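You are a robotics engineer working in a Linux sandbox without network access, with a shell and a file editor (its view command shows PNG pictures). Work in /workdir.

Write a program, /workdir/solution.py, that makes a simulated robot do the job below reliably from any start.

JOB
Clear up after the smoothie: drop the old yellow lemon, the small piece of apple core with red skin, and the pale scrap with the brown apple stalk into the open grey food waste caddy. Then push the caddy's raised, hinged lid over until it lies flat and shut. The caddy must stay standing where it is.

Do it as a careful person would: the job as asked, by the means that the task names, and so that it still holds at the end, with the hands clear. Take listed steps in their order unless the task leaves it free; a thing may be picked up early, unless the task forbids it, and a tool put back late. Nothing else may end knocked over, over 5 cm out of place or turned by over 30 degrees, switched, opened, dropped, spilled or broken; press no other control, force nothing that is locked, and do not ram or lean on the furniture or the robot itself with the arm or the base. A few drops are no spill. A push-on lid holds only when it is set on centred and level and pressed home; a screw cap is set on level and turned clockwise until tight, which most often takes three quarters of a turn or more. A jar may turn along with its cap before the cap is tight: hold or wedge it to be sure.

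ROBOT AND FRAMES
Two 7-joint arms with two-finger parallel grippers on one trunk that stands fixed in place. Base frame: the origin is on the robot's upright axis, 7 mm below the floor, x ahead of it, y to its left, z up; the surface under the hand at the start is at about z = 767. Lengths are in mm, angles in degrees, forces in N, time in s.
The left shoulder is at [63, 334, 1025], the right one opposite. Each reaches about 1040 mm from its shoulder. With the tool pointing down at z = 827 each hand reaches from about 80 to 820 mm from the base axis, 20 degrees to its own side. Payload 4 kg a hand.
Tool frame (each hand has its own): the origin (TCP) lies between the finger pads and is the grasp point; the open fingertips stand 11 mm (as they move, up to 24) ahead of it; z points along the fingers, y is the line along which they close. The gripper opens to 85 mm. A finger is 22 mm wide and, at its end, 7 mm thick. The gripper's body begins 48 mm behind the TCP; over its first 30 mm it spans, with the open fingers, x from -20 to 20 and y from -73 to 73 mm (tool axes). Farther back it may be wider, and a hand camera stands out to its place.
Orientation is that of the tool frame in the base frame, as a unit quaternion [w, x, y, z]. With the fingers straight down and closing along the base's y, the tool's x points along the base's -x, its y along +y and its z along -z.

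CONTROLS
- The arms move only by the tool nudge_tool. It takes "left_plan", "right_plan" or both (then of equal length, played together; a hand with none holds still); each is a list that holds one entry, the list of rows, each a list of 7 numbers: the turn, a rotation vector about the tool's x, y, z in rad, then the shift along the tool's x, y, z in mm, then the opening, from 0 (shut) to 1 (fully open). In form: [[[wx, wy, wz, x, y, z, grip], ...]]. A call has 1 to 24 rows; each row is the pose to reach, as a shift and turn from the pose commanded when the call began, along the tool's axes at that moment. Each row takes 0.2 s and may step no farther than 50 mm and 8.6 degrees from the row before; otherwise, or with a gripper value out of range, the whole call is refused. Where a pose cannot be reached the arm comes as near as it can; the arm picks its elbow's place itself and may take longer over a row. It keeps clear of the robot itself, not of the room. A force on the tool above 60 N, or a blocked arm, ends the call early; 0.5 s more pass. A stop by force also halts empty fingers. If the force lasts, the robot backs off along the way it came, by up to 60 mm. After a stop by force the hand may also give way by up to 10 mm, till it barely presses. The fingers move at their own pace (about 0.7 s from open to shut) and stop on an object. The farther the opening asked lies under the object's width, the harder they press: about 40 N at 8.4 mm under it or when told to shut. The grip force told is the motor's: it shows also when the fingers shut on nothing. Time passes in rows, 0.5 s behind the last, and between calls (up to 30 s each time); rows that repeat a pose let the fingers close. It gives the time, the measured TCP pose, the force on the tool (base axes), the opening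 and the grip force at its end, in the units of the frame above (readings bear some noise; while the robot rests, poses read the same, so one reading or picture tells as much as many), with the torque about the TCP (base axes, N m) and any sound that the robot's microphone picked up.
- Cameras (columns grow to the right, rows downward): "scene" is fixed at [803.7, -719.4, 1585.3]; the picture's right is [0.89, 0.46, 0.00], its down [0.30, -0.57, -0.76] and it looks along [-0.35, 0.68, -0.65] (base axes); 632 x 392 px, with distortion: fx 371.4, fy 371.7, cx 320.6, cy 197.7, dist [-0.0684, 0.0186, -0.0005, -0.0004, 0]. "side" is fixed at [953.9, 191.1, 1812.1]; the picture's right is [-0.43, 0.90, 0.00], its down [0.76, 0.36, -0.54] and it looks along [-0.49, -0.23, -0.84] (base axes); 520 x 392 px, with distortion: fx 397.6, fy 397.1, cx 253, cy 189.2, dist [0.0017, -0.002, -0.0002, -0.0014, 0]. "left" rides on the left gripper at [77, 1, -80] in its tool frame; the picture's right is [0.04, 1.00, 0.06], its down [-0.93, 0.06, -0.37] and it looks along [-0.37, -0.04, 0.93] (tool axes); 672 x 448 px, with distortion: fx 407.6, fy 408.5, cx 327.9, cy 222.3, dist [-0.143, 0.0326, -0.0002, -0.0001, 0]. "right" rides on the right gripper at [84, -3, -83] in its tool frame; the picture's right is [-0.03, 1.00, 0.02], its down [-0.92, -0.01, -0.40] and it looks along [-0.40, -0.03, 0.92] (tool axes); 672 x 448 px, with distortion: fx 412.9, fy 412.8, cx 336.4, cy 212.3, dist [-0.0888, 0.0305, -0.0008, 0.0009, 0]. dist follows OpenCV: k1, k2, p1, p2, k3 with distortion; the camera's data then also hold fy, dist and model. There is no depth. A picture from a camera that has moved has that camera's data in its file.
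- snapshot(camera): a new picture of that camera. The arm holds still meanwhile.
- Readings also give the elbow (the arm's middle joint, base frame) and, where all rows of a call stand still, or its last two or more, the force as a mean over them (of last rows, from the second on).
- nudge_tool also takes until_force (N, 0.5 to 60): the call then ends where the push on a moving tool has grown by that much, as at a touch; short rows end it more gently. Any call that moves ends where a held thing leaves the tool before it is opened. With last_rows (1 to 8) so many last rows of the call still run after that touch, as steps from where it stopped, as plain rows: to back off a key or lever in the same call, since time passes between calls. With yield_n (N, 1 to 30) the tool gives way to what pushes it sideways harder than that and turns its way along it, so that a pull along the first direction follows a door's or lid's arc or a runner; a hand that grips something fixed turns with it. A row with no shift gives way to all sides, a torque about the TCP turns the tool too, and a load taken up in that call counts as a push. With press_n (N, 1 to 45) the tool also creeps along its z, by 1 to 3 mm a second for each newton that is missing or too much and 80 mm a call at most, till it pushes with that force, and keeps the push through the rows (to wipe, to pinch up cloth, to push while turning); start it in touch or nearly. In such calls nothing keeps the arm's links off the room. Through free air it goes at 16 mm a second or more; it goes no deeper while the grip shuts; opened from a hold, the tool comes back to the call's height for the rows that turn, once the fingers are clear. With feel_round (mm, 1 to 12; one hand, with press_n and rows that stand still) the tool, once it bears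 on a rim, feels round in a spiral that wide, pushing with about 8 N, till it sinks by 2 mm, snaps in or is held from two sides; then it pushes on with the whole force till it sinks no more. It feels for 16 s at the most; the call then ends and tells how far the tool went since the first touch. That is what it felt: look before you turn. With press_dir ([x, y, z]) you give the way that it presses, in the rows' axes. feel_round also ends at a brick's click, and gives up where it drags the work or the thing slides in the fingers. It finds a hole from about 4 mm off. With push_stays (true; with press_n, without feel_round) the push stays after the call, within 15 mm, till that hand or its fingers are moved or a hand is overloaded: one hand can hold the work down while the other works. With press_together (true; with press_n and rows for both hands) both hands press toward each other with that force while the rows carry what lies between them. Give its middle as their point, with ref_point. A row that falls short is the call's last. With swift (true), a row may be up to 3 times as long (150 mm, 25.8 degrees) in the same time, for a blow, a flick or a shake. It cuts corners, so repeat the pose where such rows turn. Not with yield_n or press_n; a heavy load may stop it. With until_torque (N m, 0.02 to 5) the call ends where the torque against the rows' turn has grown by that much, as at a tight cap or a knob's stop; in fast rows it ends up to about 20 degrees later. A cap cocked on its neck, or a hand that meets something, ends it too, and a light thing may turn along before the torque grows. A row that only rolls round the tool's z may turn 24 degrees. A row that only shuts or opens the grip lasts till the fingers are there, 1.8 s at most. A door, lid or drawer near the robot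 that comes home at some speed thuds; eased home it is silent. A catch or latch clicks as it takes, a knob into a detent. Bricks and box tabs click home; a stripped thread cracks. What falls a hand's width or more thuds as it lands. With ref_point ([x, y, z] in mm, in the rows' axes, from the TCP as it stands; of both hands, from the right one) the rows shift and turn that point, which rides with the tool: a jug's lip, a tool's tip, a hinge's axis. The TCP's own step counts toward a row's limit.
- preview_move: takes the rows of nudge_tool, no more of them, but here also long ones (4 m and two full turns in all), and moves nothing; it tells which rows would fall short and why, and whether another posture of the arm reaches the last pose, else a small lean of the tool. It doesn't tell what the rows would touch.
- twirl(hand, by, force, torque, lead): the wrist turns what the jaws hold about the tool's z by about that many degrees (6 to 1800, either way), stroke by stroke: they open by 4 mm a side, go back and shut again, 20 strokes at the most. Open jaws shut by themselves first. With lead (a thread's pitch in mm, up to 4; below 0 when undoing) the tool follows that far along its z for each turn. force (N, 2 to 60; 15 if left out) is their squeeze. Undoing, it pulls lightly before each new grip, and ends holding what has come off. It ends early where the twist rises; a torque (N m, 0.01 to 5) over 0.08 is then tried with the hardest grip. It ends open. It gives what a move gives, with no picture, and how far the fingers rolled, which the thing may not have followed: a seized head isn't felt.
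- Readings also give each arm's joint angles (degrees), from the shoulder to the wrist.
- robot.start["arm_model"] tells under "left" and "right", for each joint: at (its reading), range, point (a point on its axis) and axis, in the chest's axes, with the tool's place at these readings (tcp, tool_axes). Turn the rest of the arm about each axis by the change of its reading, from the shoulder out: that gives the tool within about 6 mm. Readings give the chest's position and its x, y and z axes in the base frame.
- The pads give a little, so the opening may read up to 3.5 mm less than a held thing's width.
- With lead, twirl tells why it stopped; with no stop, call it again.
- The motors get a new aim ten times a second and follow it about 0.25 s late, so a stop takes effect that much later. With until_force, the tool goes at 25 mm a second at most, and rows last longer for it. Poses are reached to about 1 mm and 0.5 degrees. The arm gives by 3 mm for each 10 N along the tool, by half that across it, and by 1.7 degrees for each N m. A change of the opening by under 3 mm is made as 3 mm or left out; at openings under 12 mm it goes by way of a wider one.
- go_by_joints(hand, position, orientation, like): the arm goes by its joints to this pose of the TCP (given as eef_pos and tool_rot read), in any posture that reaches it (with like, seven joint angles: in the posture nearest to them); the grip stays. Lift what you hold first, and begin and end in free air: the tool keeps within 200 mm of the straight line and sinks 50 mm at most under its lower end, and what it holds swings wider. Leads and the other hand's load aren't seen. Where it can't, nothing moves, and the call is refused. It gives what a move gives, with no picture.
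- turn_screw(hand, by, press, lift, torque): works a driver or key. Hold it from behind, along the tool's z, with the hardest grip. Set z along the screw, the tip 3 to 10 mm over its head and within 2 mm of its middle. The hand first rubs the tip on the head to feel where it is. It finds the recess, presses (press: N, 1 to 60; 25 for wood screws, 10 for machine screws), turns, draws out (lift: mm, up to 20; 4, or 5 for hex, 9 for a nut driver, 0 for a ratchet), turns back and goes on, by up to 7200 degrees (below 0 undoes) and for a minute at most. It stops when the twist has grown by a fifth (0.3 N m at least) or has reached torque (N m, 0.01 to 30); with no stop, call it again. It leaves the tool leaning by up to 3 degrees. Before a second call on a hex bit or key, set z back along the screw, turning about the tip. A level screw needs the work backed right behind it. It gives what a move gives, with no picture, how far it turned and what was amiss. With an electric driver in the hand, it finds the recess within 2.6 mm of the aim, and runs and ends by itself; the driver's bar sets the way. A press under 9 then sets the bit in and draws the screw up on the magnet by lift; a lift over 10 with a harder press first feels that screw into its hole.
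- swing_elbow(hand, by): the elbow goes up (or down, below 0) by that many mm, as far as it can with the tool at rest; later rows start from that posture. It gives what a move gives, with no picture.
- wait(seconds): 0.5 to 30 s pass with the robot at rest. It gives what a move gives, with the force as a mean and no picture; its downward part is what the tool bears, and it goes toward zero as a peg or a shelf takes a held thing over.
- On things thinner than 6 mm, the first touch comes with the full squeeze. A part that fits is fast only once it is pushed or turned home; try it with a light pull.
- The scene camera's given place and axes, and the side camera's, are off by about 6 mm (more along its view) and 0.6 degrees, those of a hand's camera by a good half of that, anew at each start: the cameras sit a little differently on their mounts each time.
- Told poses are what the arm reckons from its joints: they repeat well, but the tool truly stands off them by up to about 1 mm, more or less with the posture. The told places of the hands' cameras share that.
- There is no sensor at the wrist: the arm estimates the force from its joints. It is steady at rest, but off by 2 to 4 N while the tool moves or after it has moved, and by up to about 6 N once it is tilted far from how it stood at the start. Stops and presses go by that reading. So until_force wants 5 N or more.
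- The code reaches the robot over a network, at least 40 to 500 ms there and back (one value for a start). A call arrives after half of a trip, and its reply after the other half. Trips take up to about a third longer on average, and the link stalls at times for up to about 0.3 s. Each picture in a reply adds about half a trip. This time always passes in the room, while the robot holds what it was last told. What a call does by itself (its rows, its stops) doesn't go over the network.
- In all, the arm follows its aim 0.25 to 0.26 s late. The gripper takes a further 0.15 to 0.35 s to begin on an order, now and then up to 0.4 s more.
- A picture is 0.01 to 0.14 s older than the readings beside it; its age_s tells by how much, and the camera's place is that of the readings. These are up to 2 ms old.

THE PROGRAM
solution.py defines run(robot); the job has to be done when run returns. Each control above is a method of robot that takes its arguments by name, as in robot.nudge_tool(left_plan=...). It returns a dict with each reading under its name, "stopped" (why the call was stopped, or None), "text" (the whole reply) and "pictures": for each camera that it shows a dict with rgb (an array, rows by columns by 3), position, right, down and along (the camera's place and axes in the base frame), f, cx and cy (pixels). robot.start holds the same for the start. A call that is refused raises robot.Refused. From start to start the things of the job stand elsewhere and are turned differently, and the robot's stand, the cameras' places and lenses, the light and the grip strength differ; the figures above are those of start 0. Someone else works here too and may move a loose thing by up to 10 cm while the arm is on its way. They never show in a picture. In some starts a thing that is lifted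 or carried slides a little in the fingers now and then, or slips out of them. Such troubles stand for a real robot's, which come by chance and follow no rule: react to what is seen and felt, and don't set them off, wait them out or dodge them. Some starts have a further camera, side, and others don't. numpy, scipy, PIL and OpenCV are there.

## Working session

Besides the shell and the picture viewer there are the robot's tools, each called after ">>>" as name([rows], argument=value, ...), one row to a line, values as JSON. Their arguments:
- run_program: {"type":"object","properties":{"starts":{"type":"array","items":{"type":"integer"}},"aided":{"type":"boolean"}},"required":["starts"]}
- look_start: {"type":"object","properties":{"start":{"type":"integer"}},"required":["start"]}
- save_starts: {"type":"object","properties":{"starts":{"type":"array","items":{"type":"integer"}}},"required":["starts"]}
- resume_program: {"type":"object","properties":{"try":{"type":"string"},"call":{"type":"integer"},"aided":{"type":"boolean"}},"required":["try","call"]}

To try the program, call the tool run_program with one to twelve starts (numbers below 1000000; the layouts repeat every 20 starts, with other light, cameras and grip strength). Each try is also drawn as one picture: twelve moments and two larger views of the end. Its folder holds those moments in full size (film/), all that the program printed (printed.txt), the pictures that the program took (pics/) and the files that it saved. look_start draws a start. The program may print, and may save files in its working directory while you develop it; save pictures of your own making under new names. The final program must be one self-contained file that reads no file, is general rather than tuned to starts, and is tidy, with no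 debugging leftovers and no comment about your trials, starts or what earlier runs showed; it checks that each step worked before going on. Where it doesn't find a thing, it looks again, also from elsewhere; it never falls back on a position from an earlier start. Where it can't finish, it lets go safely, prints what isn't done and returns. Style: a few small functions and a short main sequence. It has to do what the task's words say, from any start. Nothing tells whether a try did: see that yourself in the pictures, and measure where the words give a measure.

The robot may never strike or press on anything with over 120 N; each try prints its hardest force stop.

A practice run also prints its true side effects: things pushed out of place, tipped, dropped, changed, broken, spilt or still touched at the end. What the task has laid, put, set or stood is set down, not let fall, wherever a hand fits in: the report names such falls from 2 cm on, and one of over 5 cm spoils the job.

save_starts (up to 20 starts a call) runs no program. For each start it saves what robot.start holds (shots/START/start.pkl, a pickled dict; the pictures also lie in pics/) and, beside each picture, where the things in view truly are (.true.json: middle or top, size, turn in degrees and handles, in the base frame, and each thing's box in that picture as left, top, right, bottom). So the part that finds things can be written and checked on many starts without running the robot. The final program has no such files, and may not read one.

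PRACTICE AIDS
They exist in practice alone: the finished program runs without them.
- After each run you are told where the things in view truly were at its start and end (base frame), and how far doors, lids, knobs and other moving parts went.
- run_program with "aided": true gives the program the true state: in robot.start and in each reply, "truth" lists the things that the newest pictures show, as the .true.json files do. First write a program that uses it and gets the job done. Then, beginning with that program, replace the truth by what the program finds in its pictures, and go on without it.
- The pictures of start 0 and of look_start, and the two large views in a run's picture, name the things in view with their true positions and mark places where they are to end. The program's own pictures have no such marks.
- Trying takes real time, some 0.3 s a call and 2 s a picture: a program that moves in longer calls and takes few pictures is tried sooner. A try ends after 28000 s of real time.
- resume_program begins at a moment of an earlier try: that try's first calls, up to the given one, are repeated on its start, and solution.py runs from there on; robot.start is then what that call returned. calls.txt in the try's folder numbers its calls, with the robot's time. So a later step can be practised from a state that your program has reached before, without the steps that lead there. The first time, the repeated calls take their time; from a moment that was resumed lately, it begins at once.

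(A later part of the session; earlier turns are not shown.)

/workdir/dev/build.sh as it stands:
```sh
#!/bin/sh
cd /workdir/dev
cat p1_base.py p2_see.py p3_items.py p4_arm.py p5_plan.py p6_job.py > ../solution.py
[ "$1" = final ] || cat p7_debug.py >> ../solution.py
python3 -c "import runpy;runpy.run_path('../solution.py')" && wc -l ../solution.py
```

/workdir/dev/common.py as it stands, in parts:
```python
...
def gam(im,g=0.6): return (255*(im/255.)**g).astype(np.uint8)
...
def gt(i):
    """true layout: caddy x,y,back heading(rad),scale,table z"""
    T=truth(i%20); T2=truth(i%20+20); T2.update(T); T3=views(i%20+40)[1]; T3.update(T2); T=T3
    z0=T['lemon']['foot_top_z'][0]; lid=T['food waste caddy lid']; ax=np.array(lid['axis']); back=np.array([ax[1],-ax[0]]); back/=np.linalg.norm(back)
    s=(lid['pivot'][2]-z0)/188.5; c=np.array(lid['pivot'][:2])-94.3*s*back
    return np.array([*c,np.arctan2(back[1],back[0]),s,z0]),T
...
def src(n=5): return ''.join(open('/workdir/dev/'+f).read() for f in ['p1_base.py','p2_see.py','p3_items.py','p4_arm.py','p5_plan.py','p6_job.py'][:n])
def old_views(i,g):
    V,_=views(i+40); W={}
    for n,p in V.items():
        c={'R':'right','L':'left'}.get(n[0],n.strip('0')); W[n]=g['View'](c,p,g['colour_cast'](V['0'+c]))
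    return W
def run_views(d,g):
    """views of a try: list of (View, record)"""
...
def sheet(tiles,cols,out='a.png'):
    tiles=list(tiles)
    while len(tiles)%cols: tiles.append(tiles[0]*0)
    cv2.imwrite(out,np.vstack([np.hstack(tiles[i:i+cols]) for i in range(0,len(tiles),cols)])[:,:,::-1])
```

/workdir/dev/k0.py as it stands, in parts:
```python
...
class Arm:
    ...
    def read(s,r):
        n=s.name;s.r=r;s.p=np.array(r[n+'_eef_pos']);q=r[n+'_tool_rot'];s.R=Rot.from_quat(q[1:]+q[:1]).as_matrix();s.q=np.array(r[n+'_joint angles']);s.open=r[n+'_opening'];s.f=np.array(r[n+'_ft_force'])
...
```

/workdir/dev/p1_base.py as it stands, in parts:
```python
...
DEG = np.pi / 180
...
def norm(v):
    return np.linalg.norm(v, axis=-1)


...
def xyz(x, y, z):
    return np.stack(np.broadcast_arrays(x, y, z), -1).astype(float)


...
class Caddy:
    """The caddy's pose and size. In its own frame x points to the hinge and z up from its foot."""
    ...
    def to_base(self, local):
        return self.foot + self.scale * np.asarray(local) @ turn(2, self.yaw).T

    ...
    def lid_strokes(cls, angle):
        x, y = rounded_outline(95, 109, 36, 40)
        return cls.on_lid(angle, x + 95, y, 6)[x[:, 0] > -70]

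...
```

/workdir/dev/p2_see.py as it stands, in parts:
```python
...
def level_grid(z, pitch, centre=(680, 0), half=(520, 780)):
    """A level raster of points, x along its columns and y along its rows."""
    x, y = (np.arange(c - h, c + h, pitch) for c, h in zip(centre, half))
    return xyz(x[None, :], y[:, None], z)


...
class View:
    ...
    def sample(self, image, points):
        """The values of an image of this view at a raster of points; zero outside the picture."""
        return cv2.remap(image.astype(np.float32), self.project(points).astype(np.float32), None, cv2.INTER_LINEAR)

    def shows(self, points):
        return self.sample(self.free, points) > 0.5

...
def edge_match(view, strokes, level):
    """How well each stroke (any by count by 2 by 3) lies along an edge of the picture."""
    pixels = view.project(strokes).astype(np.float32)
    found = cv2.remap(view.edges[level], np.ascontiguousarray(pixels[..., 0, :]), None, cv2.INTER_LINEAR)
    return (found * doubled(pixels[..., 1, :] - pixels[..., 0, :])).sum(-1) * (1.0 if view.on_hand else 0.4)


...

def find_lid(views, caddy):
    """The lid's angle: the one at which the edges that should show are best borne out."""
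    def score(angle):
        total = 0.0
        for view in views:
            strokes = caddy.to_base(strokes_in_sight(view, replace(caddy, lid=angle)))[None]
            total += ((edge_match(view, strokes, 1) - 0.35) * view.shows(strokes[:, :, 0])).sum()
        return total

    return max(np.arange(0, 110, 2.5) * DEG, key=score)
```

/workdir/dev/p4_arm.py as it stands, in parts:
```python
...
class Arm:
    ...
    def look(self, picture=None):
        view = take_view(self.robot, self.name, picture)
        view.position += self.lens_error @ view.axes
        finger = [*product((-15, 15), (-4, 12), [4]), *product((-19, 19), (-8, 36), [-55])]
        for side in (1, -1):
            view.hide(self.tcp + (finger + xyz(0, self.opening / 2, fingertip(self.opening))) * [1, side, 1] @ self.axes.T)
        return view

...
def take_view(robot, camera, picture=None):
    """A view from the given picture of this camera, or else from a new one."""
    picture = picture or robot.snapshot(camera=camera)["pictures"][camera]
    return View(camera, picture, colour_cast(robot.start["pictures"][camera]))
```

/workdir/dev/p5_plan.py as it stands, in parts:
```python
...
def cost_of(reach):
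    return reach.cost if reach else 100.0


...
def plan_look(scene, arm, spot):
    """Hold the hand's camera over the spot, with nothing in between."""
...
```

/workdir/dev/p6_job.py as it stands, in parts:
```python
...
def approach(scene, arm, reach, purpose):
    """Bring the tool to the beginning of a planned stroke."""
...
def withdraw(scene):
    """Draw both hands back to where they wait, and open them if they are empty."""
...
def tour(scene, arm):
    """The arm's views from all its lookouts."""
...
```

```bash
cd /workdir/dev && cat p6_job.py p7_debug.py common.py
```

```text
# ---------------------------------------------------------------- moving and looking around

ATTEMPTS = 8


def move_to(scene, arm, joints):
    here, there = (arm.balls(q, hand_balls(WIDEST))[0] for q in (arm.joints, joints))
    if norm(there - here).max() > 20:
        for posture in plan_route(scene, arm, joints):
            arm.swing_to(posture)


def approach(scene, arm, reach, purpose):
    """Bring the tool to the beginning of a planned stroke."""
    if reach is None:
        raise Trouble(f"the {arm.name} arm has no way to {purpose}")
    move_to(scene, arm, reach.joints)
    arm.go(reach.begin, reach.axes)
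    return reach


def withdraw(scene):
    """Draw both hands back to where they wait, and open them if they are empty."""
    for arm in sorted(scene.arms, key=lambda a: a.tcp[2]):
        if arm.tcp[2] < scene.table + 70:
            if not arm.load and arm.grip < 45:
                arm.set_grip(45)
            arm.slide(arm.tcp + 50 * unit(UP - arm.axes[:, 2]))
        move_to(scene, arm, arm.lookouts[-1])
        if not arm.load and arm.grip < WIDEST:
            arm.set_grip(WIDEST)


def tour(scene, arm):
    """The arm's views from all its lookouts."""
    views = []
    for lookout in arm.lookouts:
        move_to(scene, arm, lookout)
        views.append(arm.look())
    return views


def items_in(scene, view, **region):
    """The items that a view shows outside the caddy and the cup."""
    finders = (find_lemons, find_scraps) if view.on_hand else (find_lemons,)
    return [item for find in finders for item in find(view, scene.table, **region) if not scene.caddy.holds(item.spot)
            and in_sight(view, item.spot + item.outline, scene.distance).mean() > 0.7]


def note_items(scene, views):
    """Keep the sightings that most views bear out. Off the board, a scrap counts only while one is missing."""
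    found = [item for view in views for item in items_in(scene, view)]
    groups = [[i for i in found if norm(i.spot - item.spot) < 15 and (i.name == LEMON) == (item.name == LEMON)]
              for item in found]
    kept = []
    for group in sorted(groups, key=lambda g: -sum(1 + 2 * i.on_board for i in g)):
        item = sorted(group, key=lambda i: i.area)[len(group) // 2]
        sure = item.name == LEMON or any(i.on_board for i in group) or sum(i.alone for i in group) > 1
        if sure and all(norm(item.spot - k.spot) > 22 for k in kept):
            kept.append(item)
    wanted = [name for name in (CORE, STALK) if name in scene.undone]
    scraps = [item for item in kept if item.name != LEMON]
    scraps = sorted(scraps[:len(wanted)] + [i for i in scraps[len(wanted):2] if i.on_board], key=lambda i: -i.area)
    names = (CORE, STALK) if len(scraps) == 2 else wanted if len(wanted) == 1 else [i.name for i in scraps]
    scene.items = {name: replace(item, name=name) for name, item in zip(names, scraps)}
    scene.items.update((LEMON, item) for item in kept[::-1] if item.name == LEMON)


def take_stock(scene, views=None):
    """Find the cup, the caddy and the items in the given views, or else in new ones from all lookouts."""
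    views = (views or [view for arm in scene.arms for view in tour(scene, arm)]) + [take_view(scene.robot, "scene")]
    scene.cup = find_cup(views, scene.table)
    score, caddy = fit_caddy(views, rim_candidates(views, scene.table) + [scene.caddy] * bool(scene.caddy))
    if score < 100:
        raise Trouble("the open caddy is not seen")
    scene.caddy = caddy
    note_items(scene, views)


def survey(scene):
    """Lift both hands over everything, and find the table and all that stands on it."""
    views = {arm: [arm.look(scene.robot.start["pictures"][arm.name])] for arm in scene.arms}
    for arm in scene.arms:
        arm.slide(xyz(*arm.tcp[:2], max(arm.tcp[2], scene.table + TALLEST + 40)))
    withdraw(scene)
    for arm in scene.arms:
        views[arm] += tour(scene, arm)
        arm.calibrate(views[arm])
    views = sum(views.values(), [])
    scene.table = find_table(views)
    grid = level_grid(surface(scene.table, True), 5)
    scene.board = grid[shrunk(grown(sum(view.sample(view.blue, grid) for view in views) > 1.5, 5), 12)]
    take_stock(scene, views)


def caddy_has_moved(scene):
    """Check the caddy's place in new pictures from where the cameras are."""
    views, old = [arm.look() for arm in scene.arms] + [take_view(scene.robot, "scene")], scene.caddy
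    guesses = [replace(old, foot=c.foot, yaw=c.yaw) for c in rim_candidates(views, scene.table)
               if norm(c.foot - old.foot) < 150 and np.cos(c.yaw - old.yaw) > 0.7]
    _, new = fit_caddy(views, [old, *guesses], resize=False)
    return norm(new.foot - old.foot) > 15 or np.cos(new.yaw - old.yaw) < np.cos(8 * DEG)


def approach_caddy(scene, arm, plan, purpose):
    """Go to the beginning of a stroke at the caddy; if the caddy has been moved, find it and plan anew."""
    reach = approach(scene, arm, plan(scene, arm), purpose)
    if caddy_has_moved(scene):
        move_to(scene, arm, arm.lookouts[-1])
        take_stock(scene, tour(scene, scene.other(arm)) + [arm.look()])
        reach = approach(scene, arm, plan(scene, arm), purpose)
    return reach


def sight_near(scene, arm, name, spot):
    """The item as a new picture shows it near the spot, or None."""
    rivals = [i.spot for i in scene.items.values() if i.name != name]
    found = [i for i in items_in(scene, arm.look(), centre=spot[:2], half=(200, 200))
             if (i.name == LEMON) == (name == LEMON) and all(norm(i.spot - rival) > 18 for rival in rivals)
             and (i.on_board or i.alone or norm(i.spot - spot) < 20)]
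    return replace(min(found, key=lambda i: norm(i.spot - spot) + 60 * (i.name != name)), name=name) if found else None


def search(scene, name, last_place):
    """Look for an item from all lookouts, then closely round its last place; tells whether it is found."""
    take_stock(scene)
    for spot in xyz(*last_place[:2], scene.table) + [0 * UP, *heading(np.arange(0, 360, 60) * DEG) * 200]:
        looks = {arm: plan_look(scene, arm, spot) for arm in scene.arms if name not in scene.items}
        if any(looks.values()):
            arm = min(looks, key=lambda a: cost_of(looks[a]))
            approach(scene, arm, looks[arm], "look")
            item = sight_near(scene, arm, name, spot)
            scene.items.update({name: item} if item else {})
            withdraw(scene)
    return name in scene.items


# ---------------------------------------------------------------- throwing things away

def line_up(scene, arm, name):
    """Bring the open jaws just over the item, following it if it is moved; gives the grasp."""
    def look_again():
        old = scene.items[name]
        new = sight_near(scene, arm, name, old.spot)
        if new is None:
            raise Lost(f"the {name} is not where it was", old.spot)
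        scene.items[name] = new
        return new.spot - old.spot

    shift = None
    for _ in range(ATTEMPTS):
        grasp = approach(scene, arm, plan_grasp(scene, arm, scene.items[name]), f"take the {name}")
        if shift is None or norm(shift) > 20:
            shift = look_again()
            continue
        arm.grip = min(jaw_opening(scene.items[name]) + 10, WIDEST)
        arm.go(grasp.end + (70 if name == LEMON else 40) * unit(grasp.begin - grasp.end))
        shift = look_again()
        if norm(shift) < 9:
            return replace(grasp, end=grasp.end + shift)
        arm.go(grasp.begin)
    raise Trouble(f"the {name} does not lie still")


def pick_up(scene, arm, name, choosy):
    """Take the item and lift it a little; gives the grasp as it was made."""
    grasp = line_up(scene, arm, name)
    width = scene.items[name].width(bearing(grasp.axes[:, 0]))
    if name == LEMON:
        arm.slide(grasp.end, grasp.axes, step=5, until_force=8)
    else:
        arm.grip = max(width + 16, 34)
        arm.slide(grasp.end + 20 * UP, grasp.axes, step=5, until_force=8)
        arm.slide(grasp.end - 14 * UP, grasp.axes, step=2, until_force=6)
    if norm(arm.tcp - grasp.end) > 12:
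        raise Trouble(f"the fingers did not come down beside the {name}")
    if not arm.grip_gently(width + 3, max((0.8 * width - 2) * (1 if choosy and name != STALK else 0.5), 4.5)):
        raise Trouble(f"the fingers got no good hold of the {name}")
    grasp, arm.load = replace(grasp, end=arm.tcp), name
    arm.go(arm.tcp + 10 * UP, step=2)
    arm.go(grasp.end + 0.25 * (grasp.begin - grasp.end), step=8)
    return grasp


def release(arm):
    opening, arm.load = max(release_opening(arm.load), arm.opening + 14), None
    arm.set_grip(opening)


def set_down(scene, arm, item, grasp, next_arm):
    reach, laid = plan_set_down(scene, arm, item, grasp, next_arm)
    if not item.on_board:
        move_to(scene, arm, grasp.joints)
    approach(scene, arm, reach, f"set down the {item.name}")
    arm.slide(reach.end - 4 * UP, step=2, until_force=5)
    release(arm)
    scene.items[item.name] = laid


def drop(scene, arm):
    reach = approach_caddy(scene, arm, partial(plan_drop, name=arm.load), "reach into the caddy")
    if arm.slide(reach.end, step=7, until_force=8):
        arm.slide(arm.tcp + 15 * UP)
    scene.items.pop(arm.load, None)
    scene.undone.discard(arm.load)
    release(arm)
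    arm.slide(reach.begin)


def carry(scene, name, attempt):
    """Take the item to the caddy or, if it lies awkwardly, to a place from which that is easier."""
    grasps = {arm: cost_of(plan_grasp(scene, arm, scene.items[name])) for arm in scene.arms}
    drops = {arm: cost_of(plan_drop(scene, arm, name)) for arm in scene.arms}
    taker, dropper = min(grasps, key=grasps.get), min(drops, key=drops.get)
    single = min(scene.arms, key=lambda arm: grasps[arm] + drops[arm])
    direct = grasps[single] + drops[single] < 0.4 * grasps[taker] + drops[dropper] + 2.2 + 0.5 * attempt
    arm = single if direct else taker
    grasp = pick_up(scene, arm, name, choosy=direct and attempt < ATTEMPTS / 2)
    item = scene.items[name]
    try:
        if direct:
            arm.go(grasp.begin)
            drop(scene, arm)
    finally:
        if arm.load:
            set_down(scene, arm, item, grasp, dropper)


def throw_away(scene, name):
    """Get the item into the caddy, finding and taking it again if it is moved or slips."""
    last_place = scene.board.mean(0)
    for attempt in range(ATTEMPTS):
        if name not in scene.undone or name not in scene.items and not search(scene, name, last_place):
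            return
        try:
            carry(scene, name, attempt)
        except (Trouble, scene.robot.Refused) as trouble:
            print(f"Trying again, as {trouble}.")
            if isinstance(trouble, Lost):
                scene.items.pop(name, None)
                last_place = trouble.place
        withdraw(scene)


def clear_up(scene):
    """Throw the items away in their order, and look that none is left lying."""
    for _ in range(2):
        for name in (LEMON, CORE, STALK):
            throw_away(scene, name)
        take_stock(scene)
        scene.undone.update(scene.items)
        if not scene.items:
            return


# ---------------------------------------------------------------- the lid

def push_lid(scene):
    """Push the lid over its balance, and see how far it has gone."""
    arm = min(scene.arms, key=lambda a: cost_of(plan_push(scene, a)))
    arm.set_grip(0)
    push = approach_caddy(scene, arm, plan_push, "get behind the lid")
    arm.slide(push.end, step=6, until_force=10)
    arm.slide(push.begin)
    withdraw(scene)
    nearer = min(scene.arms, key=lambda a: norm(a.shoulder - scene.caddy.foot))
    scene.caddy.lid = find_lid(tour(scene, nearer), scene.caddy)


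def press_lid(scene):
    """Press the lowered lid ever harder till its catch clicks; tells whether it has."""
    arm = min(scene.arms, key=lambda a: cost_of(plan_press(scene, a)))
    arm.set_grip(0)
    press = approach(scene, arm, plan_press(scene, arm), "press the lid")
    arm.go(press.end)
    touched = arm.slide(press.end - 50 * UP, step=2, until_force=6)
    for force in (10, 16, 24, 33, 44) if touched else ():
        arm.nudge(np.zeros((8, 6)), press_n=force, press_dir=(-UP @ arm.axes).tolist())
        if any("click" in a.heard for a in scene.arms):
            scene.undone.discard(LID)
            break
    arm.slide(press.begin)
    withdraw(scene)


def shut_lid(scene):
    for _ in range(ATTEMPTS // 2):
        if scene.caddy.lid > 12 * DEG:
            push_lid(scene)
        elif LID in scene.undone:
            press_lid(scene)


# ---------------------------------------------------------------- the job

def let_go(scene):
    """After a failure, lower what a hand still holds onto what lies under it, and draw the hands back."""
    with suppress(Trouble, scene.robot.Refused):
        for arm in scene.arms:
            if arm.load:
                start = arm.tcp
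                arm.slide(xyz(*start[:2], scene.table), until_force=6)
                release(arm)
                arm.slide(start)
        withdraw(scene)


def run(robot):
    scene = Scene(robot, [Arm(robot, "left"), Arm(robot, "right")])
    try:
        survey(scene)
        clear_up(scene)
        shut_lid(scene)
    except (Trouble, robot.Refused) as trouble:
        print(f"Stopped, as {trouble}.")
        let_go(scene)
    for name in sorted(scene.undone):
        print("Not done: the lid is not known to be shut." if name == LID else
              f"Not done: the {name} is not known to be in the caddy.")


# ---- development wrapper
import pickle as _pk, time as _time, traceback as _tb, sys as _sys
_run = run
class _Spy:
    def __init__(s, robot):
        s.r = robot; s.start = robot.start; s.Refused = robot.Refused; s.log = open('log.txt', 'w'); s.pics = []; s.clock = 0; s.last = robot.start
    def __getattr__(s, n):
        def call(**k):
            f = _sys._getframe(1); st = []; sc = None
            while f and f.f_code.co_name != 'run': st.append(f.f_code.co_name); sc = f.f_locals.get('scene', sc); f = f.f_back
            st = '>'.join(x for x in st[::-1] if x not in ('nudge', 'throw_away', 'take_view', 'swing_to', 'slide', 'clear_up', 'carry', 'shut_lid', 'look', 'look_again'))
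            try: r = getattr(s.r, n)(**k)
            except s.r.Refused as e: print(s.clock, st, 'REFUSED', e, file=s.log); raise
            tr = {t['name']: t for t in r.get('truth', [])}
            if n == 'snapshot':
                s.pics.append(dict(cam=k['camera'], pic=r['pictures'][k['camera']], where=st, truth=tr, read={a: b for a, b in s.last.items() if a not in ('pictures', 'truth')},
                    scene=sc and dict(table=sc.table, cup=sc.cup, caddy=sc.caddy and dict(vars(sc.caddy)), items={a: dict(vars(b)) for a, b in sc.items.items()})))
                print('   pic', len(s.pics) - 1, k['camera'], st, {a[-10:]: tr[a]['centre'] for a in (LEMON, CORE, STALK) if a in tr}, file=s.log)
            else:
                h = k.get('hand') or ('left' if 'left_plan' in k else 'right'); s.clock = r['clock']; s.last = r
                ex = [l[:90] for l in r['text'].split('\n') if not l.startswith(('left_', 'right_', 'chest', 'clock')) and 'joints allow' not in l]
                dq = '' if 'like' not in k else 'dq%.0f' % abs(np.array(k['like']) - r[h + '_joint angles']).max()
                print('%.0f' % s.clock, h[0], st, np.round(r[h + '_eef_pos'], 1).tolist(), dq, 'f', np.round(r[h + '_ft_force']).astype(int).tolist(), 'o', r[h + '_opening'], r[h + '_grasp_force'], *ex, file=s.log)
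            s.log.flush()
            return r
        return call
def _wrap(name, show):
    fn = globals()[name]
    def w(*a, **k):
        r = fn(*a, **k); print('   #', name, show(r, *a), file=_spy.log); return r
    w.__code__ = w.__code__.replace(co_name='nudge'); globals()[name] = w
def _it(sc): return {n[-10:]: (i.spot.round().tolist(), int(i.area)) for n, i in sc.items.items()}
def _cd(c): return c.foot.round(1).tolist(), round(c.yaw / DEG), round(float(c.scale), 3)
def _re(r, sc, arm, *a): return arm.name, r and ('%.2f' % r.cost, 'tilt', round(np.arccos(-r.axes[2, 2] * .99999) / DEG), r.end.round().tolist(), (r.joints / DEG).round().astype(int).tolist())
_wrap('take_stock', lambda r, sc, *a: (sc.table, sc.cup.tolist(), _cd(sc.caddy), _it(sc)))
_wrap('find_table', lambda r, *a: r)
_wrap('fit_caddy', lambda r, *a: (round(float(r[0])), _cd(r[1])))
_wrap('sight_near', lambda r, *a: r and (r.name[-10:], r.spot.round(1).tolist(), int(r.area), 'axis', round(r.axis / DEG), 'w %.1f' % r.width(r.axis)))
_wrap('find_lid', lambda r, *a: round(r / DEG, 1))
_wrap('plan_set_down', lambda r, *a: _re(r[0], *a))
for _n in ('plan_grasp', 'plan_drop', 'plan_push', 'plan_press'): _wrap(_n, _re)
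def run(robot):
    global _spy
    _spy = _Spy(robot); t = _time.time()
    try: _run(_spy)
    except Exception: print(_tb.format_exc()[-900:])
    _pk.dump((robot.start, _spy.pics), open('views.pkl', 'wb'))
    print('clock %.0f real %.0f cpu %.0f pics %d' % (_spy.clock, _time.time() - t, _time.process_time(), len(_spy.pics)))
import pickle,json,glob,numpy as np,cv2
def load(i): return pickle.load(open(f'/workdir/shots/{i}/start.pkl','rb'))
def truth(i):
    T={}
    for f in glob.glob(f'/workdir/shots/{i}/pics/*.true.json'):
        for t in json.load(open(f))['things']:
            T.setdefault(t['name'],t)
    return T
from scipy.spatial.transform import Rotation as Rot
def proj(p,P):
    P=np.asarray(P,float); d=P-np.array(p['position'])
    z=d@np.array(p['along']); x=d@np.array(p['right'])/z; y=d@np.array(p['down'])/z
    k1,k2,p1,p2,k3=p['dist']; r2=x*x+y*y; g=1+k1*r2+k2*r2*r2+k3*r2**3
    return np.stack([p['f']*(x*g+2*p1*x*y+p2*(r2+2*x*x))+p['cx'],p['fy']*(y*g+p1*(r2+2*y*y)+2*p2*x*y)+p['cy']],-1)
def Rq(q): return Rot.from_quat([q[1],q[2],q[3],q[0]]).as_matrix()
def gam(im,g=0.6): return (255*(im/255.)**g).astype(np.uint8)
def views(i):
    f=glob.glob(f'/workdir/runs/00[78]_start{i}/views.pkl')[0]; return pickle.load(open(f,'rb'))
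def gt(i):
    """true layout: caddy x,y,back heading(rad),scale,table z"""
    T=truth(i%20); T2=truth(i%20+20); T2.update(T); T3=views(i%20+40)[1]; T3.update(T2); T=T3
    z0=T['lemon']['foot_top_z'][0]; lid=T['food waste caddy lid']; ax=np.array(lid['axis']); back=np.array([ax[1],-ax[0]]); back/=np.linalg.norm(back)
    s=(lid['pivot'][2]-z0)/188.5; c=np.array(lid['pivot'][:2])-94.3*s*back
    return np.array([*c,np.arctan2(back[1],back[0]),s,z0]),T
import types
def src(n=5): return ''.join(open('/workdir/dev/'+f).read() for f in ['p1_base.py','p2_see.py','p3_items.py','p4_arm.py','p5_plan.py','p6_job.py'][:n])
def old_views(i,g):
    V,_=views(i+40); W={}
    for n,p in V.items():
        c={'R':'right','L':'left'}.get(n[0],n.strip('0')); W[n]=g['View'](c,p,g['colour_cast'](V['0'+c]))
    return W
def run_views(d,g):
    """views of a try: list of (View, record)"""
    start,P=pickle.load(open(glob.glob(f'/workdir/runs/{d}/views.pkl')[-1],'rb')); out=[]
    rb=types.SimpleNamespace(start=start); arms={n:g['Arm'](rb,n) for n in ('left','right')}
    first={n:a.look(start['pictures'][n]) for n,a in arms.items()}
    for r in P:
        if len(out)==6:
            arms['left'].calibrate([first['left']]+[v for v,_ in out[:3]]); arms['right'].calibrate([first['right']]+[v for v,_ in out[3:6]]); g['ARMS']=arms; g['FIRST']=list(first.values())
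        if r['cam'] in arms: arms[r['cam']].note(r['read']); out.append((arms[r['cam']].look(r['pic']),r))
        else: out.append((g['take_view'](rb,r['cam'],r['pic']),r))
    return out
def sheet(tiles,cols,out='a.png'):
    tiles=list(tiles)
    while len(tiles)%cols: tiles.append(tiles[0]*0)
    cv2.imwrite(out,np.vstack([np.hstack(tiles[i:i+cols]) for i in range(0,len(tiles),cols)])[:,:,::-1])
```

```bash
cd /workdir && ls runs | tr '\n' ' '; grep -n "pic " runs/009_start60/log.txt | sed 's/{.*}//' | cut -c1-150
```

```text
003_start0 004_start0 005_start0 006_start0 007_start40 007_start41 007_start42 007_start43 007_start44 007_start45 007_start46 007_start47 007_start48 007_start49 008_start50 008_start51 008_start52 008_start53 008_start54 008_start55 008_start56 008_start57 008_start58 008_start59 009_start60 009_start61 010_start62 010_start72 011_start112 011_start132 011_start62 011_start72 011_start82 011_start92 7:   pic 0 left survey>tour>look 
10:   pic 1 left survey>tour>look 
14:   pic 2 left survey>tour>look 
16:   pic 3 right survey>tour>look 
19:   pic 4 right survey>tour>look 
23:   pic 5 right survey>tour>look 
26:   pic 6 scene survey 
39:   pic 7 right pick_up>line_up>offset>see_again>look 
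45:   pic 8 right pick_up>line_up>offset>see_again>look 
58:   pic 9 left drop>caddy_has_moved>look 
59:   pic 10 right drop>caddy_has_moved>look 
60:   pic 11 scene drop>caddy_has_moved 
81:   pic 12 left pick_up>line_up>offset>see_again>look 
89:   pic 13 left pick_up>line_up>offset>see_again>look 
108:   pic 14 left search>tour>look 
111:   pic 15 left search>tour>look 
115:   pic 16 left search>tour>look 
118:   pic 17 right search>tour>look 
121:   pic 18 right search>tour>look 
125:   pic 19 right search>tour>look 
130:   pic 20 right search>see_again>look 
138:   pic 21 left search>see_again>look 
146:   pic 22 left search>see_again>look 
154:   pic 23 left search>see_again>look 
163:   pic 24 left search>see_again>look 
171:   pic 25 left search>see_again>look 
179:   pic 26 right search>see_again>look 
192:   pic 27 left pick_up>line_up>offset>see_again>look 
197:   pic 28 left pick_up>line_up>offset>see_again>look 
210:   pic 29 left drop>caddy_has_moved>look 
211:   pic 30 right drop>caddy_has_moved>look 
212:   pic 31 scene drop>caddy_has_moved 
225:   pic 32 left see_lid>look 
226:   pic 33 right see_lid>look 
227:   pic 34 scene see_lid 
236:   pic 35 left push_lid>caddy_has_moved>look 
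237:   pic 36 right push_lid>caddy_has_moved>look 
238:   pic 37 scene push_lid>caddy_has_moved 
249:   pic 38 left see_lid>look 
250:   pic 39 right see_lid>look 
251:   pic 40 scene see_lid 
```

View /workdir/start0/pics/000_scene.png

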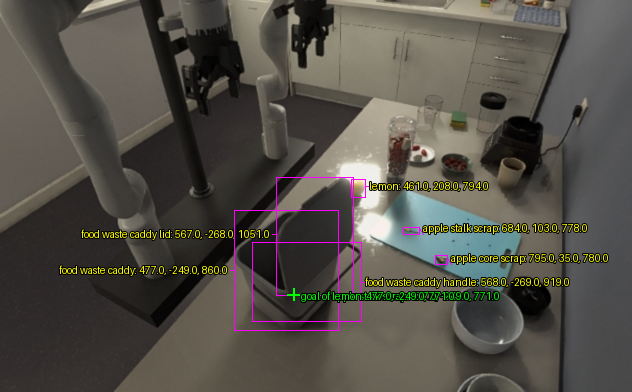

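```bash
cd /workdir/dev && cat > t_lid.py <<'E'
from common import *
exec(src(6))
V=run_views('009_start60',globals())
tiles=[]
for k in (3,4,5,33,34,39,40):
    v,r=V[k]; im=gam(np.asarray(r['pic']['rgb'])).copy()
    tiles.append(cv2.resize(im,(672,448)))
sheet(tiles,3)
E
python3 t_lid.py
```

```text
(no output)
```

View /workdir/dev/a.png

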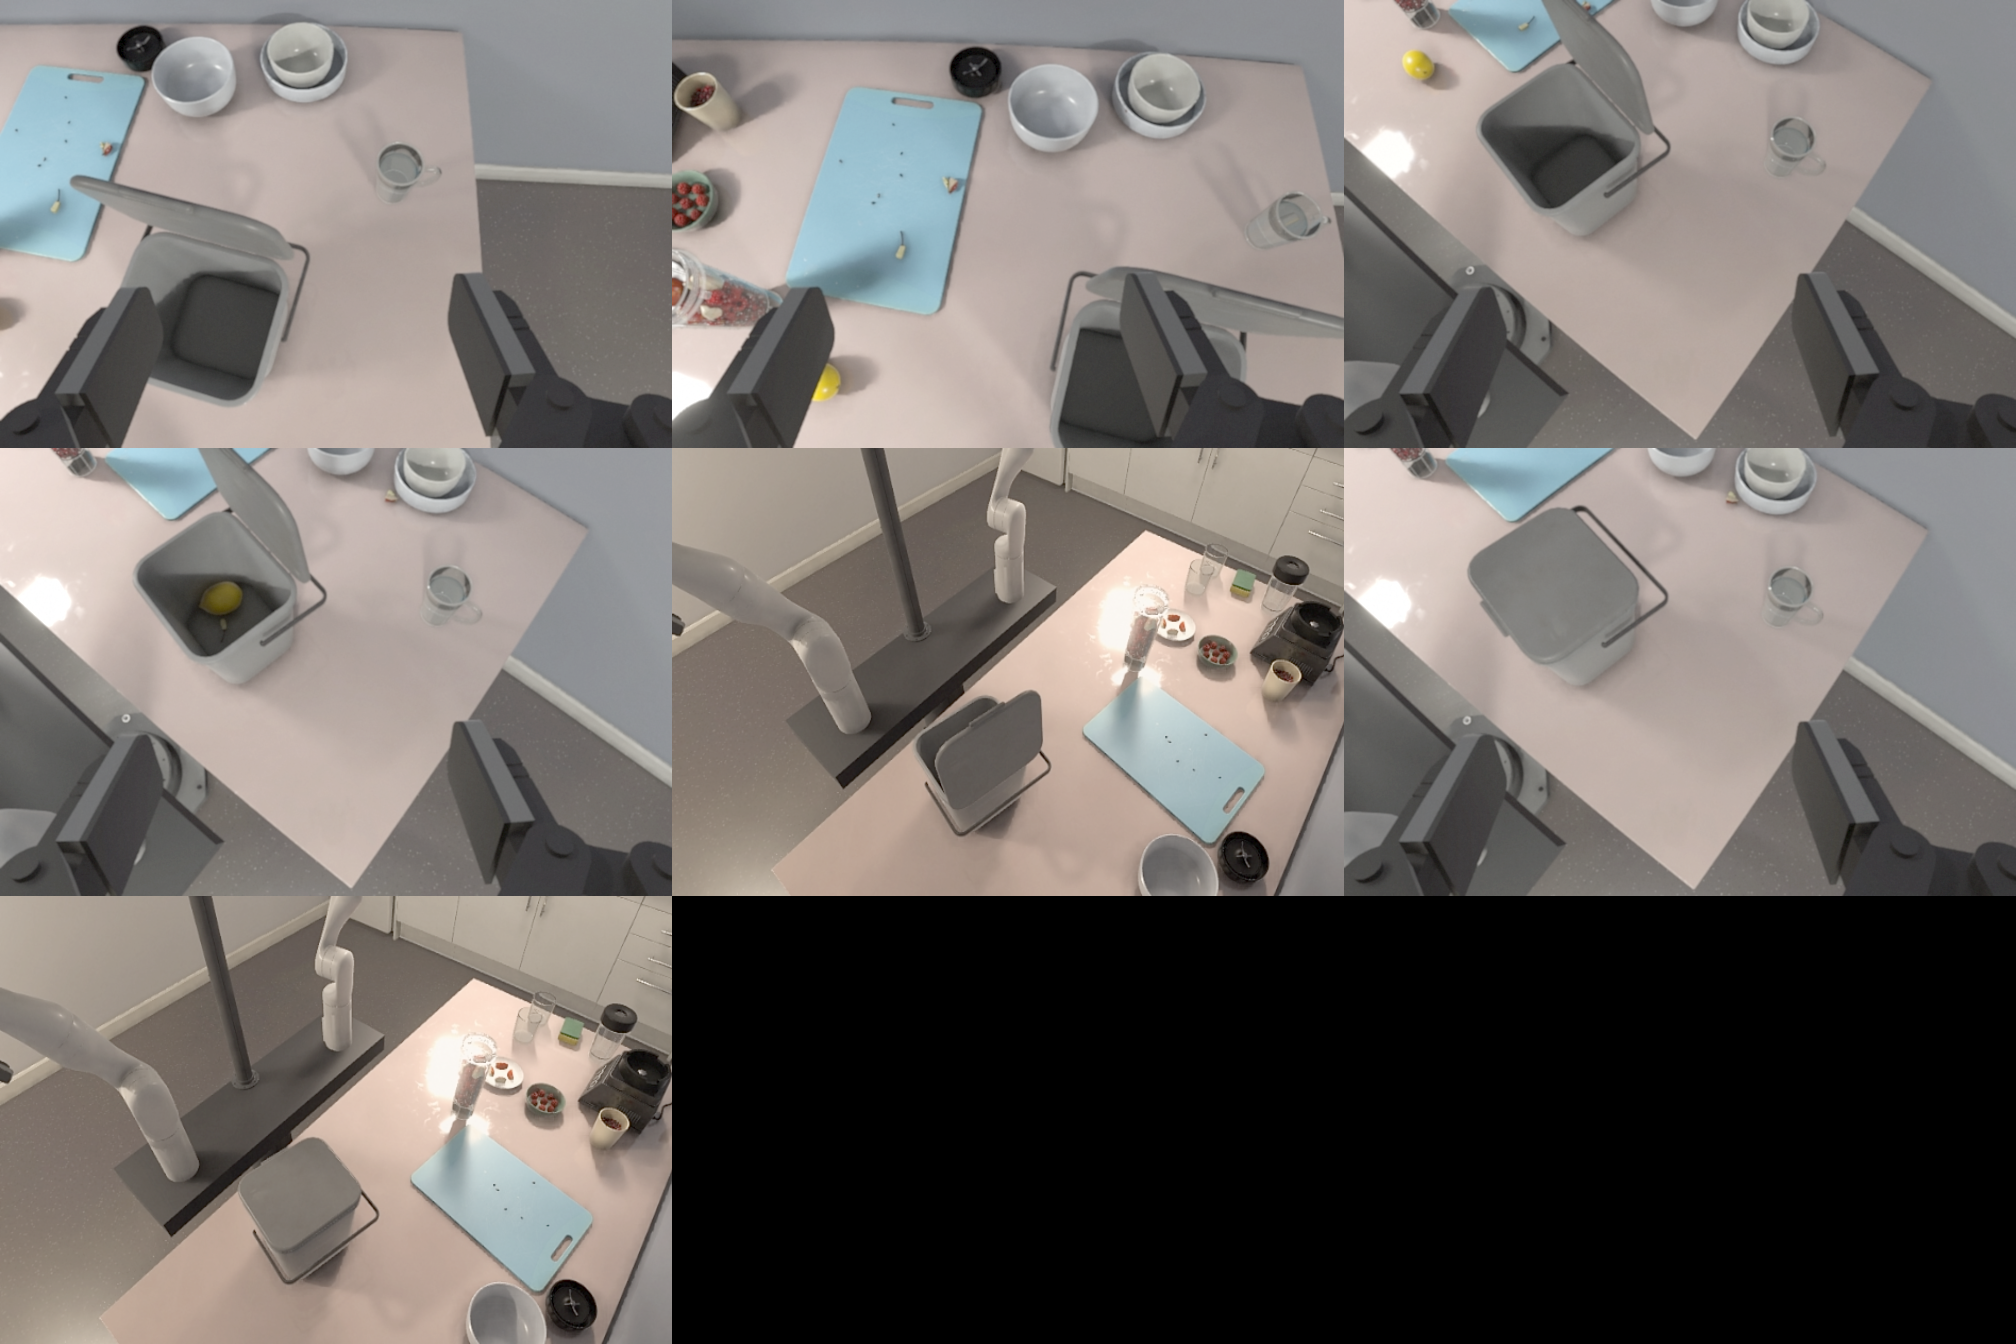

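```bash
cd /workdir/dev && python3 - <<'E'
s=open('p2_see.py').read()
i=s.index('def find_lid')
s=s[:i]+'''def find_lid(views, caddy):
    """The lid's angle: zero if an evenly shaded face covers the mouth, else where its outline shows best."""
    def score(angle):
        return sum(edge_match(view, caddy.to_base(caddy.lid_strokes(angle))[None], 1).sum() for view in views)

    mouth = caddy.to_base(level_grid(Caddy.HEIGHT + 8, 5, (0, 0), (65, 75)))
    shades = [v.sample(v.lightness, mouth)[v.shows(mouth)] for v in views if v.shows(mouth).mean() > 0.5]
    if shades and np.mean([np.ptp(np.percentile(s, [10, 90])) for s in shades]) < 0.4:
        return 0.0
    return max(np.arange(15, 110, 2.5) * DEG, key=score)


'''
open('p2_see.py','w').write(s)
E
cat > t_lid.py <<'E'
from common import *
exec(src(6))
def sh(views,caddy):
    mouth = caddy.to_base(level_grid(Caddy.HEIGHT + 8, 5, (0, 0), (65, 75)))
    return [round(float(np.ptp(np.percentile(v.sample(v.lightness, mouth)[v.shows(mouth)],[10,90]))),2) if v.shows(mouth).mean() > 0.5 else None for v in views]
for i in range(20):
    g,T=gt(i); W=old_views(i,globals()); c=Caddy(xyz(g[0],g[1],g[4]),g[2],g[3])
    vs=[v for n,v in W.items() if n[0]=='R']+[W['0scene']]
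    print(i,sh(vs,c),find_lid(vs,c)/DEG)
V=run_views('009_start60',globals()); c=Caddy(**V[33][1]['scene']['caddy'])
for ks in ((33,34),(39,40)):
    vs=[V[k][0] for k in ks]; print(sh(vs,c),find_lid(vs,c)/DEG)
E
python3 t_lid.py
```

```text
0 [1.33, 0.75, None, None, 1.29] 85.0
1 [1.33, 1.14, None, None, 0.98] 85.0
2 [0.15, 0.59, None, None, 0.23] 0.0
3 [1.26, 0.66, None, None, 0.75] 85.0
4 [1.43, 0.41, None, None, 1.06] 85.0
5 [0.74, None, None, None, 0.96] 85.0
6 [1.1, 1.28, 0.84, 1.02, 1.11] 85.0
7 [1.29, 1.42, None, 1.26, 0.38] 85.0
8 [1.21, 1.25, None, 1.4, 1.6] 85.0
9 [1.09, 0.79, None, None, 0.97] 85.0
10 [1.16, 1.2, None, None, 0.52] 87.5
11 [0.81, 0.38, None, None, 0.57] 85.0
12 [1.26, 1.4, 0.39, 0.08, 1.02] 85.0
13 [0.76, 0.45, None, None, 1.1] 85.0
14 [1.31, 0.81, None, None, 0.6] 85.0
15 [1.42, 0.38, None, None, 0.95] 85.0
16 [0.42, 0.89, None, 1.28, 1.24] 85.0
17 [1.16, 1.1, None, 1.36, 0.99] 85.0
18 [1.44, 1.3, 1.31, None, 0.92] 14.999999999999998
19 [1.16, 1.24, None, None, 0.46] 37.5
[1.36, 0.4] 85.0
[0.08, 0.06] 0.0
```

```bash
cd /workdir/dev && grep -i "heard" ../runs/009_start60/log.txt | sed 's/{.*}//' | cut -c1-220; python3 - <<'E'
s=open('p2_see.py').read()
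i=s.index('def find_lid')
s=s[:i]+'''def find_lid(from_above, from_aside, caddy):
    """The lid's angle: zero if an evenly shaded face covers the mouth, else where its outline shows best."""
    def score(angle):
        strokes = caddy.to_base(caddy.lid_strokes(angle))[None]
        return sum(edge_match(view, strokes, 1).sum() for view in (from_above, *from_aside))

    mouth = caddy.to_base(level_grid(Caddy.HEIGHT + 8, 5, (0, 0), (65, 75)))
    shades = from_above.sample(from_above.lightness, mouth)[from_above.shows(mouth)]
    if shades.size > 100 and np.ptp(np.percentile(shades, [5, 95])) < 0.55:
        return 0.0
    return max(np.arange(15, 110, 2.5) * DEG, key=score)


'''
open('p2_see.py','w').write(s)
s=open('p6_job.py').read()
s=s.replace('''def items_in(scene, view, **region):''','''def aim_at(scene, spot):
    """Bring a hand's camera over the spot; gives that arm, or None if neither gets there."""
    looks = {arm: plan_look(scene, arm, spot) for arm in scene.arms}
    arm = min(looks, key=lambda a: cost_of(looks[a]))
    return looks[arm] and approach(scene, arm, looks[arm], "look") and arm


def items_in(scene, view, **region):''')
s=s.replace('''        looks = {arm: plan_look(scene, arm, spot) for arm in scene.arms if name not in scene.items}
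        if any(looks.values()):
            arm = min(looks, key=lambda a: cost_of(looks[a]))
            approach(scene, arm, looks[arm], "look")
            item''','''        if name not in scene.items and (arm := aim_at(scene, spot)):
            item''')
s=s.replace('''    nearer = min(scene.arms, key=lambda a: norm(a.shoulder - scene.caddy.foot))
    scene.caddy.lid = find_lid(tour(scene, nearer), scene.caddy)
''','''    from_aside = [a.look() for a in scene.arms] + [take_view(scene.robot, "scene")]
    scene.caddy.lid = find_lid((aim_at(scene, scene.caddy.mouth) or arm).look(), from_aside, scene.caddy)
    withdraw(scene)
''')
open('p6_job.py','w').write(s)
E
./build.sh
```

```text
123 r drop>release>set_grip [468.7, -244.1, 933.8]  f [-2, 0, 0] o 73.9 0.0  heard: thud
185 l drop>approach>move_to [741.2, 0.9, 912.9] dq73 f [1, 1, 1] o 0.0 55.0 stopped (left hand): the held thing left the tool; the commanded pose is now the measured one heard: thud stopped (left hand): the held thing le
446 l drop>release>set_grip [467.7, -242.8, 934.2]  f [0, 2, 0] o 50.4 0.1  heard: thud
529 r press_lid [437.8, -236.1, 991.6]  f [-1, 2, 2] o 0.0 66.7 stopped in row 20 (right hand): the force on the tool changed by as much as was asked; the commanded pose now lies on the row's line, as far along as the to
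1229 ../solution.py
```

>>> run_program(starts=[100,101,104,106])

```text
start 100: the program ran to its end; ended at 416 s after 176 calls; force stops 0; side effects: none; picture: runs/012_start100/film.png
truly, at the start (base frame, mm): apple core scrap middle [795.0, 35.0, 780.0], turned -29.0 degrees; caddy top [477.0, -249.0, 771.0], turned -102.0 degrees; apple stalk scrap middle [684.0, 103.0, 778.0], turned 100.0 degrees; lemon middle [461.0, 208.0, 794.0], turned -98.0 degrees; food waste caddy lid middle [567.0, -268.0, 1051.0], turned to 85.0 degrees (shut 0.0, open 108.0); food waste caddy handle middle [568.0, -269.0, 919.0], turned to -94.0 degrees (shut -94.0, open 94.0); apple piece middle [548.0, 299.0, 933.0], turned 131.0 degrees; raspberry middle [562.0, 298.0, 936.0], turned 176.0 degrees; food waste caddy middle [477.0, -249.0, 860.0], turned -102.0 degrees; apple piece middle [540.0, 320.0, 937.0], turned -85.0 degrees; apple piece middle [581.0, 309.0, 943.0], turned 56.0 degrees
truly, at the end (base frame, mm): apple core scrap middle [442.0, -237.0, 774.0], turned -59.0 degrees; apple stalk scrap middle [415.0, -230.0, 774.0], turned 148.0 degrees; lemon middle [485.0, -297.0, 798.0], turned 162.0 degrees; food waste caddy lid middle [476.0, -249.0, 961.0], turned to -0.0 degrees (shut 0.0, open 108.0)
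truly, parts that move: food waste caddy lid turns from 0 (shut) to 108 (open) degrees: 85 at the start, -0 to 85 on the way, -0 at the end; food waste caddy handle turns from -94 (shut) to 94 (open) degrees: -94 at the start, -94 to -94 on the way, -94 at the end; steel tall-cup rotor turns from 0 (shut) to 360 (open) degrees: -0 at the start, -0 to -0 on the way, -0 at the end
clock 416 real 550 cpu 80 pics 36

start 101: the program ran to its end; ended at 393 s after 178 calls; force stops 0; side effects: lemon broken; picture: runs/012_start101/film.png
truly, at the start (base frame, mm): apple core scrap middle [688.0, 257.0, 770.0], turned -100.0 degrees; caddy top [614.0, -244.0, 760.0], turned -121.0 degrees; apple stalk scrap middle [732.0, 389.0, 768.0], turned -69.0 degrees; lemon middle [399.0, 321.0, 786.0], turned -13.0 degrees; food waste caddy lid middle [688.0, -287.0, 1021.0], turned to 85.0 degrees (shut 0.0, open 108.0)
truly, at the end (base frame, mm): apple core scrap middle [596.0, -247.0, 767.0], turned -87.0 degrees; apple stalk scrap middle [634.0, -252.0, 764.0], turned -113.0 degrees; lemon middle [616.0, -184.0, 783.0], turned -172.0 degrees; food waste caddy lid middle [613.0, -243.0, 937.0], turned to -0.0 degrees (shut 0.0, open 108.0)
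truly, parts that move: food waste caddy lid turns from 0 (shut) to 108 (open) degrees: 85 at the start, -0 to 85 on the way, -0 at the end; food waste caddy handle turns from -94 (shut) to 94 (open) degrees: -94 at the start, -94 to -94 on the way, -94 at the end
clock 393 real 516 cpu 82 pics 36

start 104: the program ran to its end; ended at 251 s after 102 calls; force stops 0; side effects: lemon on the floor; picture: runs/012_start104/film.png
truly, at the start (base frame, mm): apple core scrap middle [698.0, 408.0, 780.0], turned 39.0 degrees; apple stalk scrap middle [612.0, 209.0, 779.0], turned 32.0 degrees; lemon middle [292.0, 309.0, 796.0], turned -109.0 degrees; food waste caddy lid middle [485.0, -123.0, 1048.0], turned to 85.0 degrees (shut 0.0, open 108.0); food waste caddy handle middle [485.0, -122.0, 918.0], turned to -94.0 degrees (shut -94.0, open 94.0)
truly, at the end (base frame, mm): apple core scrap middle [698.0, 408.0, 780.0], turned 39.0 degrees; lemon middle [222.0, 323.0, 33.0], turned -151.0 degrees; food waste caddy lid middle [485.0, -123.0, 1048.0], turned to 85.0 degrees (shut 0.0, open 108.0)
truly, parts that move: food waste caddy lid turns from 0 (shut) to 108 (open) degrees: 85 at the start, 85 to 85 on the way, 85 at the end; food waste caddy handle turns from -94 (shut) to 94 (open) degrees: -94 at the start, -94 to -94 on the way, -94 at the end
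Trying again, as the lemon slipped out of the fingers.
Stopped, as the left hand fell short.
Not done: the apple core scrap is not known to be in the caddy.
Not done: the apple stalk scrap is not known to be in the caddy.
Not done: the lemon is not known to be in the caddy.
Not done: the lid is not known to be shut.
clock 251 real 294 cpu 61 pics 20

start 106: the program ran to its end; ended at 1642 s after 581 calls; force stops 0; side effects: lemon on the floor; picture: runs/012_start106/film.png
truly, at the start (base frame, mm): apple core scrap middle [905.0, 43.0, 765.0], turned -128.0 degrees; caddy top [626.0, -340.0, 755.0], turned -19.0 degrees; apple stalk scrap middle [977.0, 121.0, 762.0], turned -76.0 degrees; lemon middle [540.0, -145.0, 778.0], turned -132.0 degrees; food waste caddy lid middle [657.0, -248.0, 1051.0], turned to 85.0 degrees (shut 0.0, open 108.0)
truly, at the end (base frame, mm): apple core scrap middle [813.0, 18.0, 765.0], turned -173.0 degrees; caddy top [626.0, -340.0, 755.0], turned -19.0 degrees; apple stalk scrap middle [825.0, 92.0, 762.0], turned -31.0 degrees; lemon middle [-794.0, -226.0, 17.0], turned -101.0 degrees; food waste caddy lid middle [657.0, -248.0, 1051.0], turned to 85.0 degrees (shut 0.0, open 108.0)
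truly, parts that move: food waste caddy lid turns from 0 (shut) to 108 (open) degrees: 85 at the start, 85 to 85 on the way, 85 at the end; food waste caddy handle turns from -94 (shut) to 94 (open) degrees: -94 at the start, -94 to -94 on the way, -94 at the end; steel tall-cup rotor turns from 0 (shut) to 360 (open) degrees: -0 at the start, -0 to -0 on the way, -0 at the end
Trying again, as stopped in row 1 (right hand): the held thing left the tool; the commanded pose is now the measured one.
Trying again, as the lemon is not where it was.
Trying again, as the apple core scrap is not where it was.
Trying again, as the apple core scrap is not where it was.
Trying again, as the fingers got no good hold of the apple core scrap.
Trying again, as the fingers got no good hold of the apple core scrap.
Trying again, as the fingers got no good hold of the apple core scrap.
Trying again, as the fingers got no good hold of the apple core scrap.
Trying again, as the right arm has no way to take the apple core scrap.
Trying again, as the apple stalk scrap is not where it was.
Trying again, as the apple stalk scrap is not where it was.
Trying again, as the apple stalk scrap is not where it was.
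Trying again, as the apple stalk scrap is not where it was.
Trying again, as the apple stalk scrap is not where it was.
Trying again, as the apple stalk scrap is not where it was.
Trying again, as the apple stalk scrap is not where it was.
Stopped, as the lemon slipped out of the fingers.
Not done: the apple core scrap is not known to be in the caddy.
Not done: the apple stalk scrap is not known to be in the caddy.
Not done: the lemon is not known to be in the caddy.
Not done: the lid is not known to be shut.
clock 1642 real 2360 cpu 334 pics 112
```

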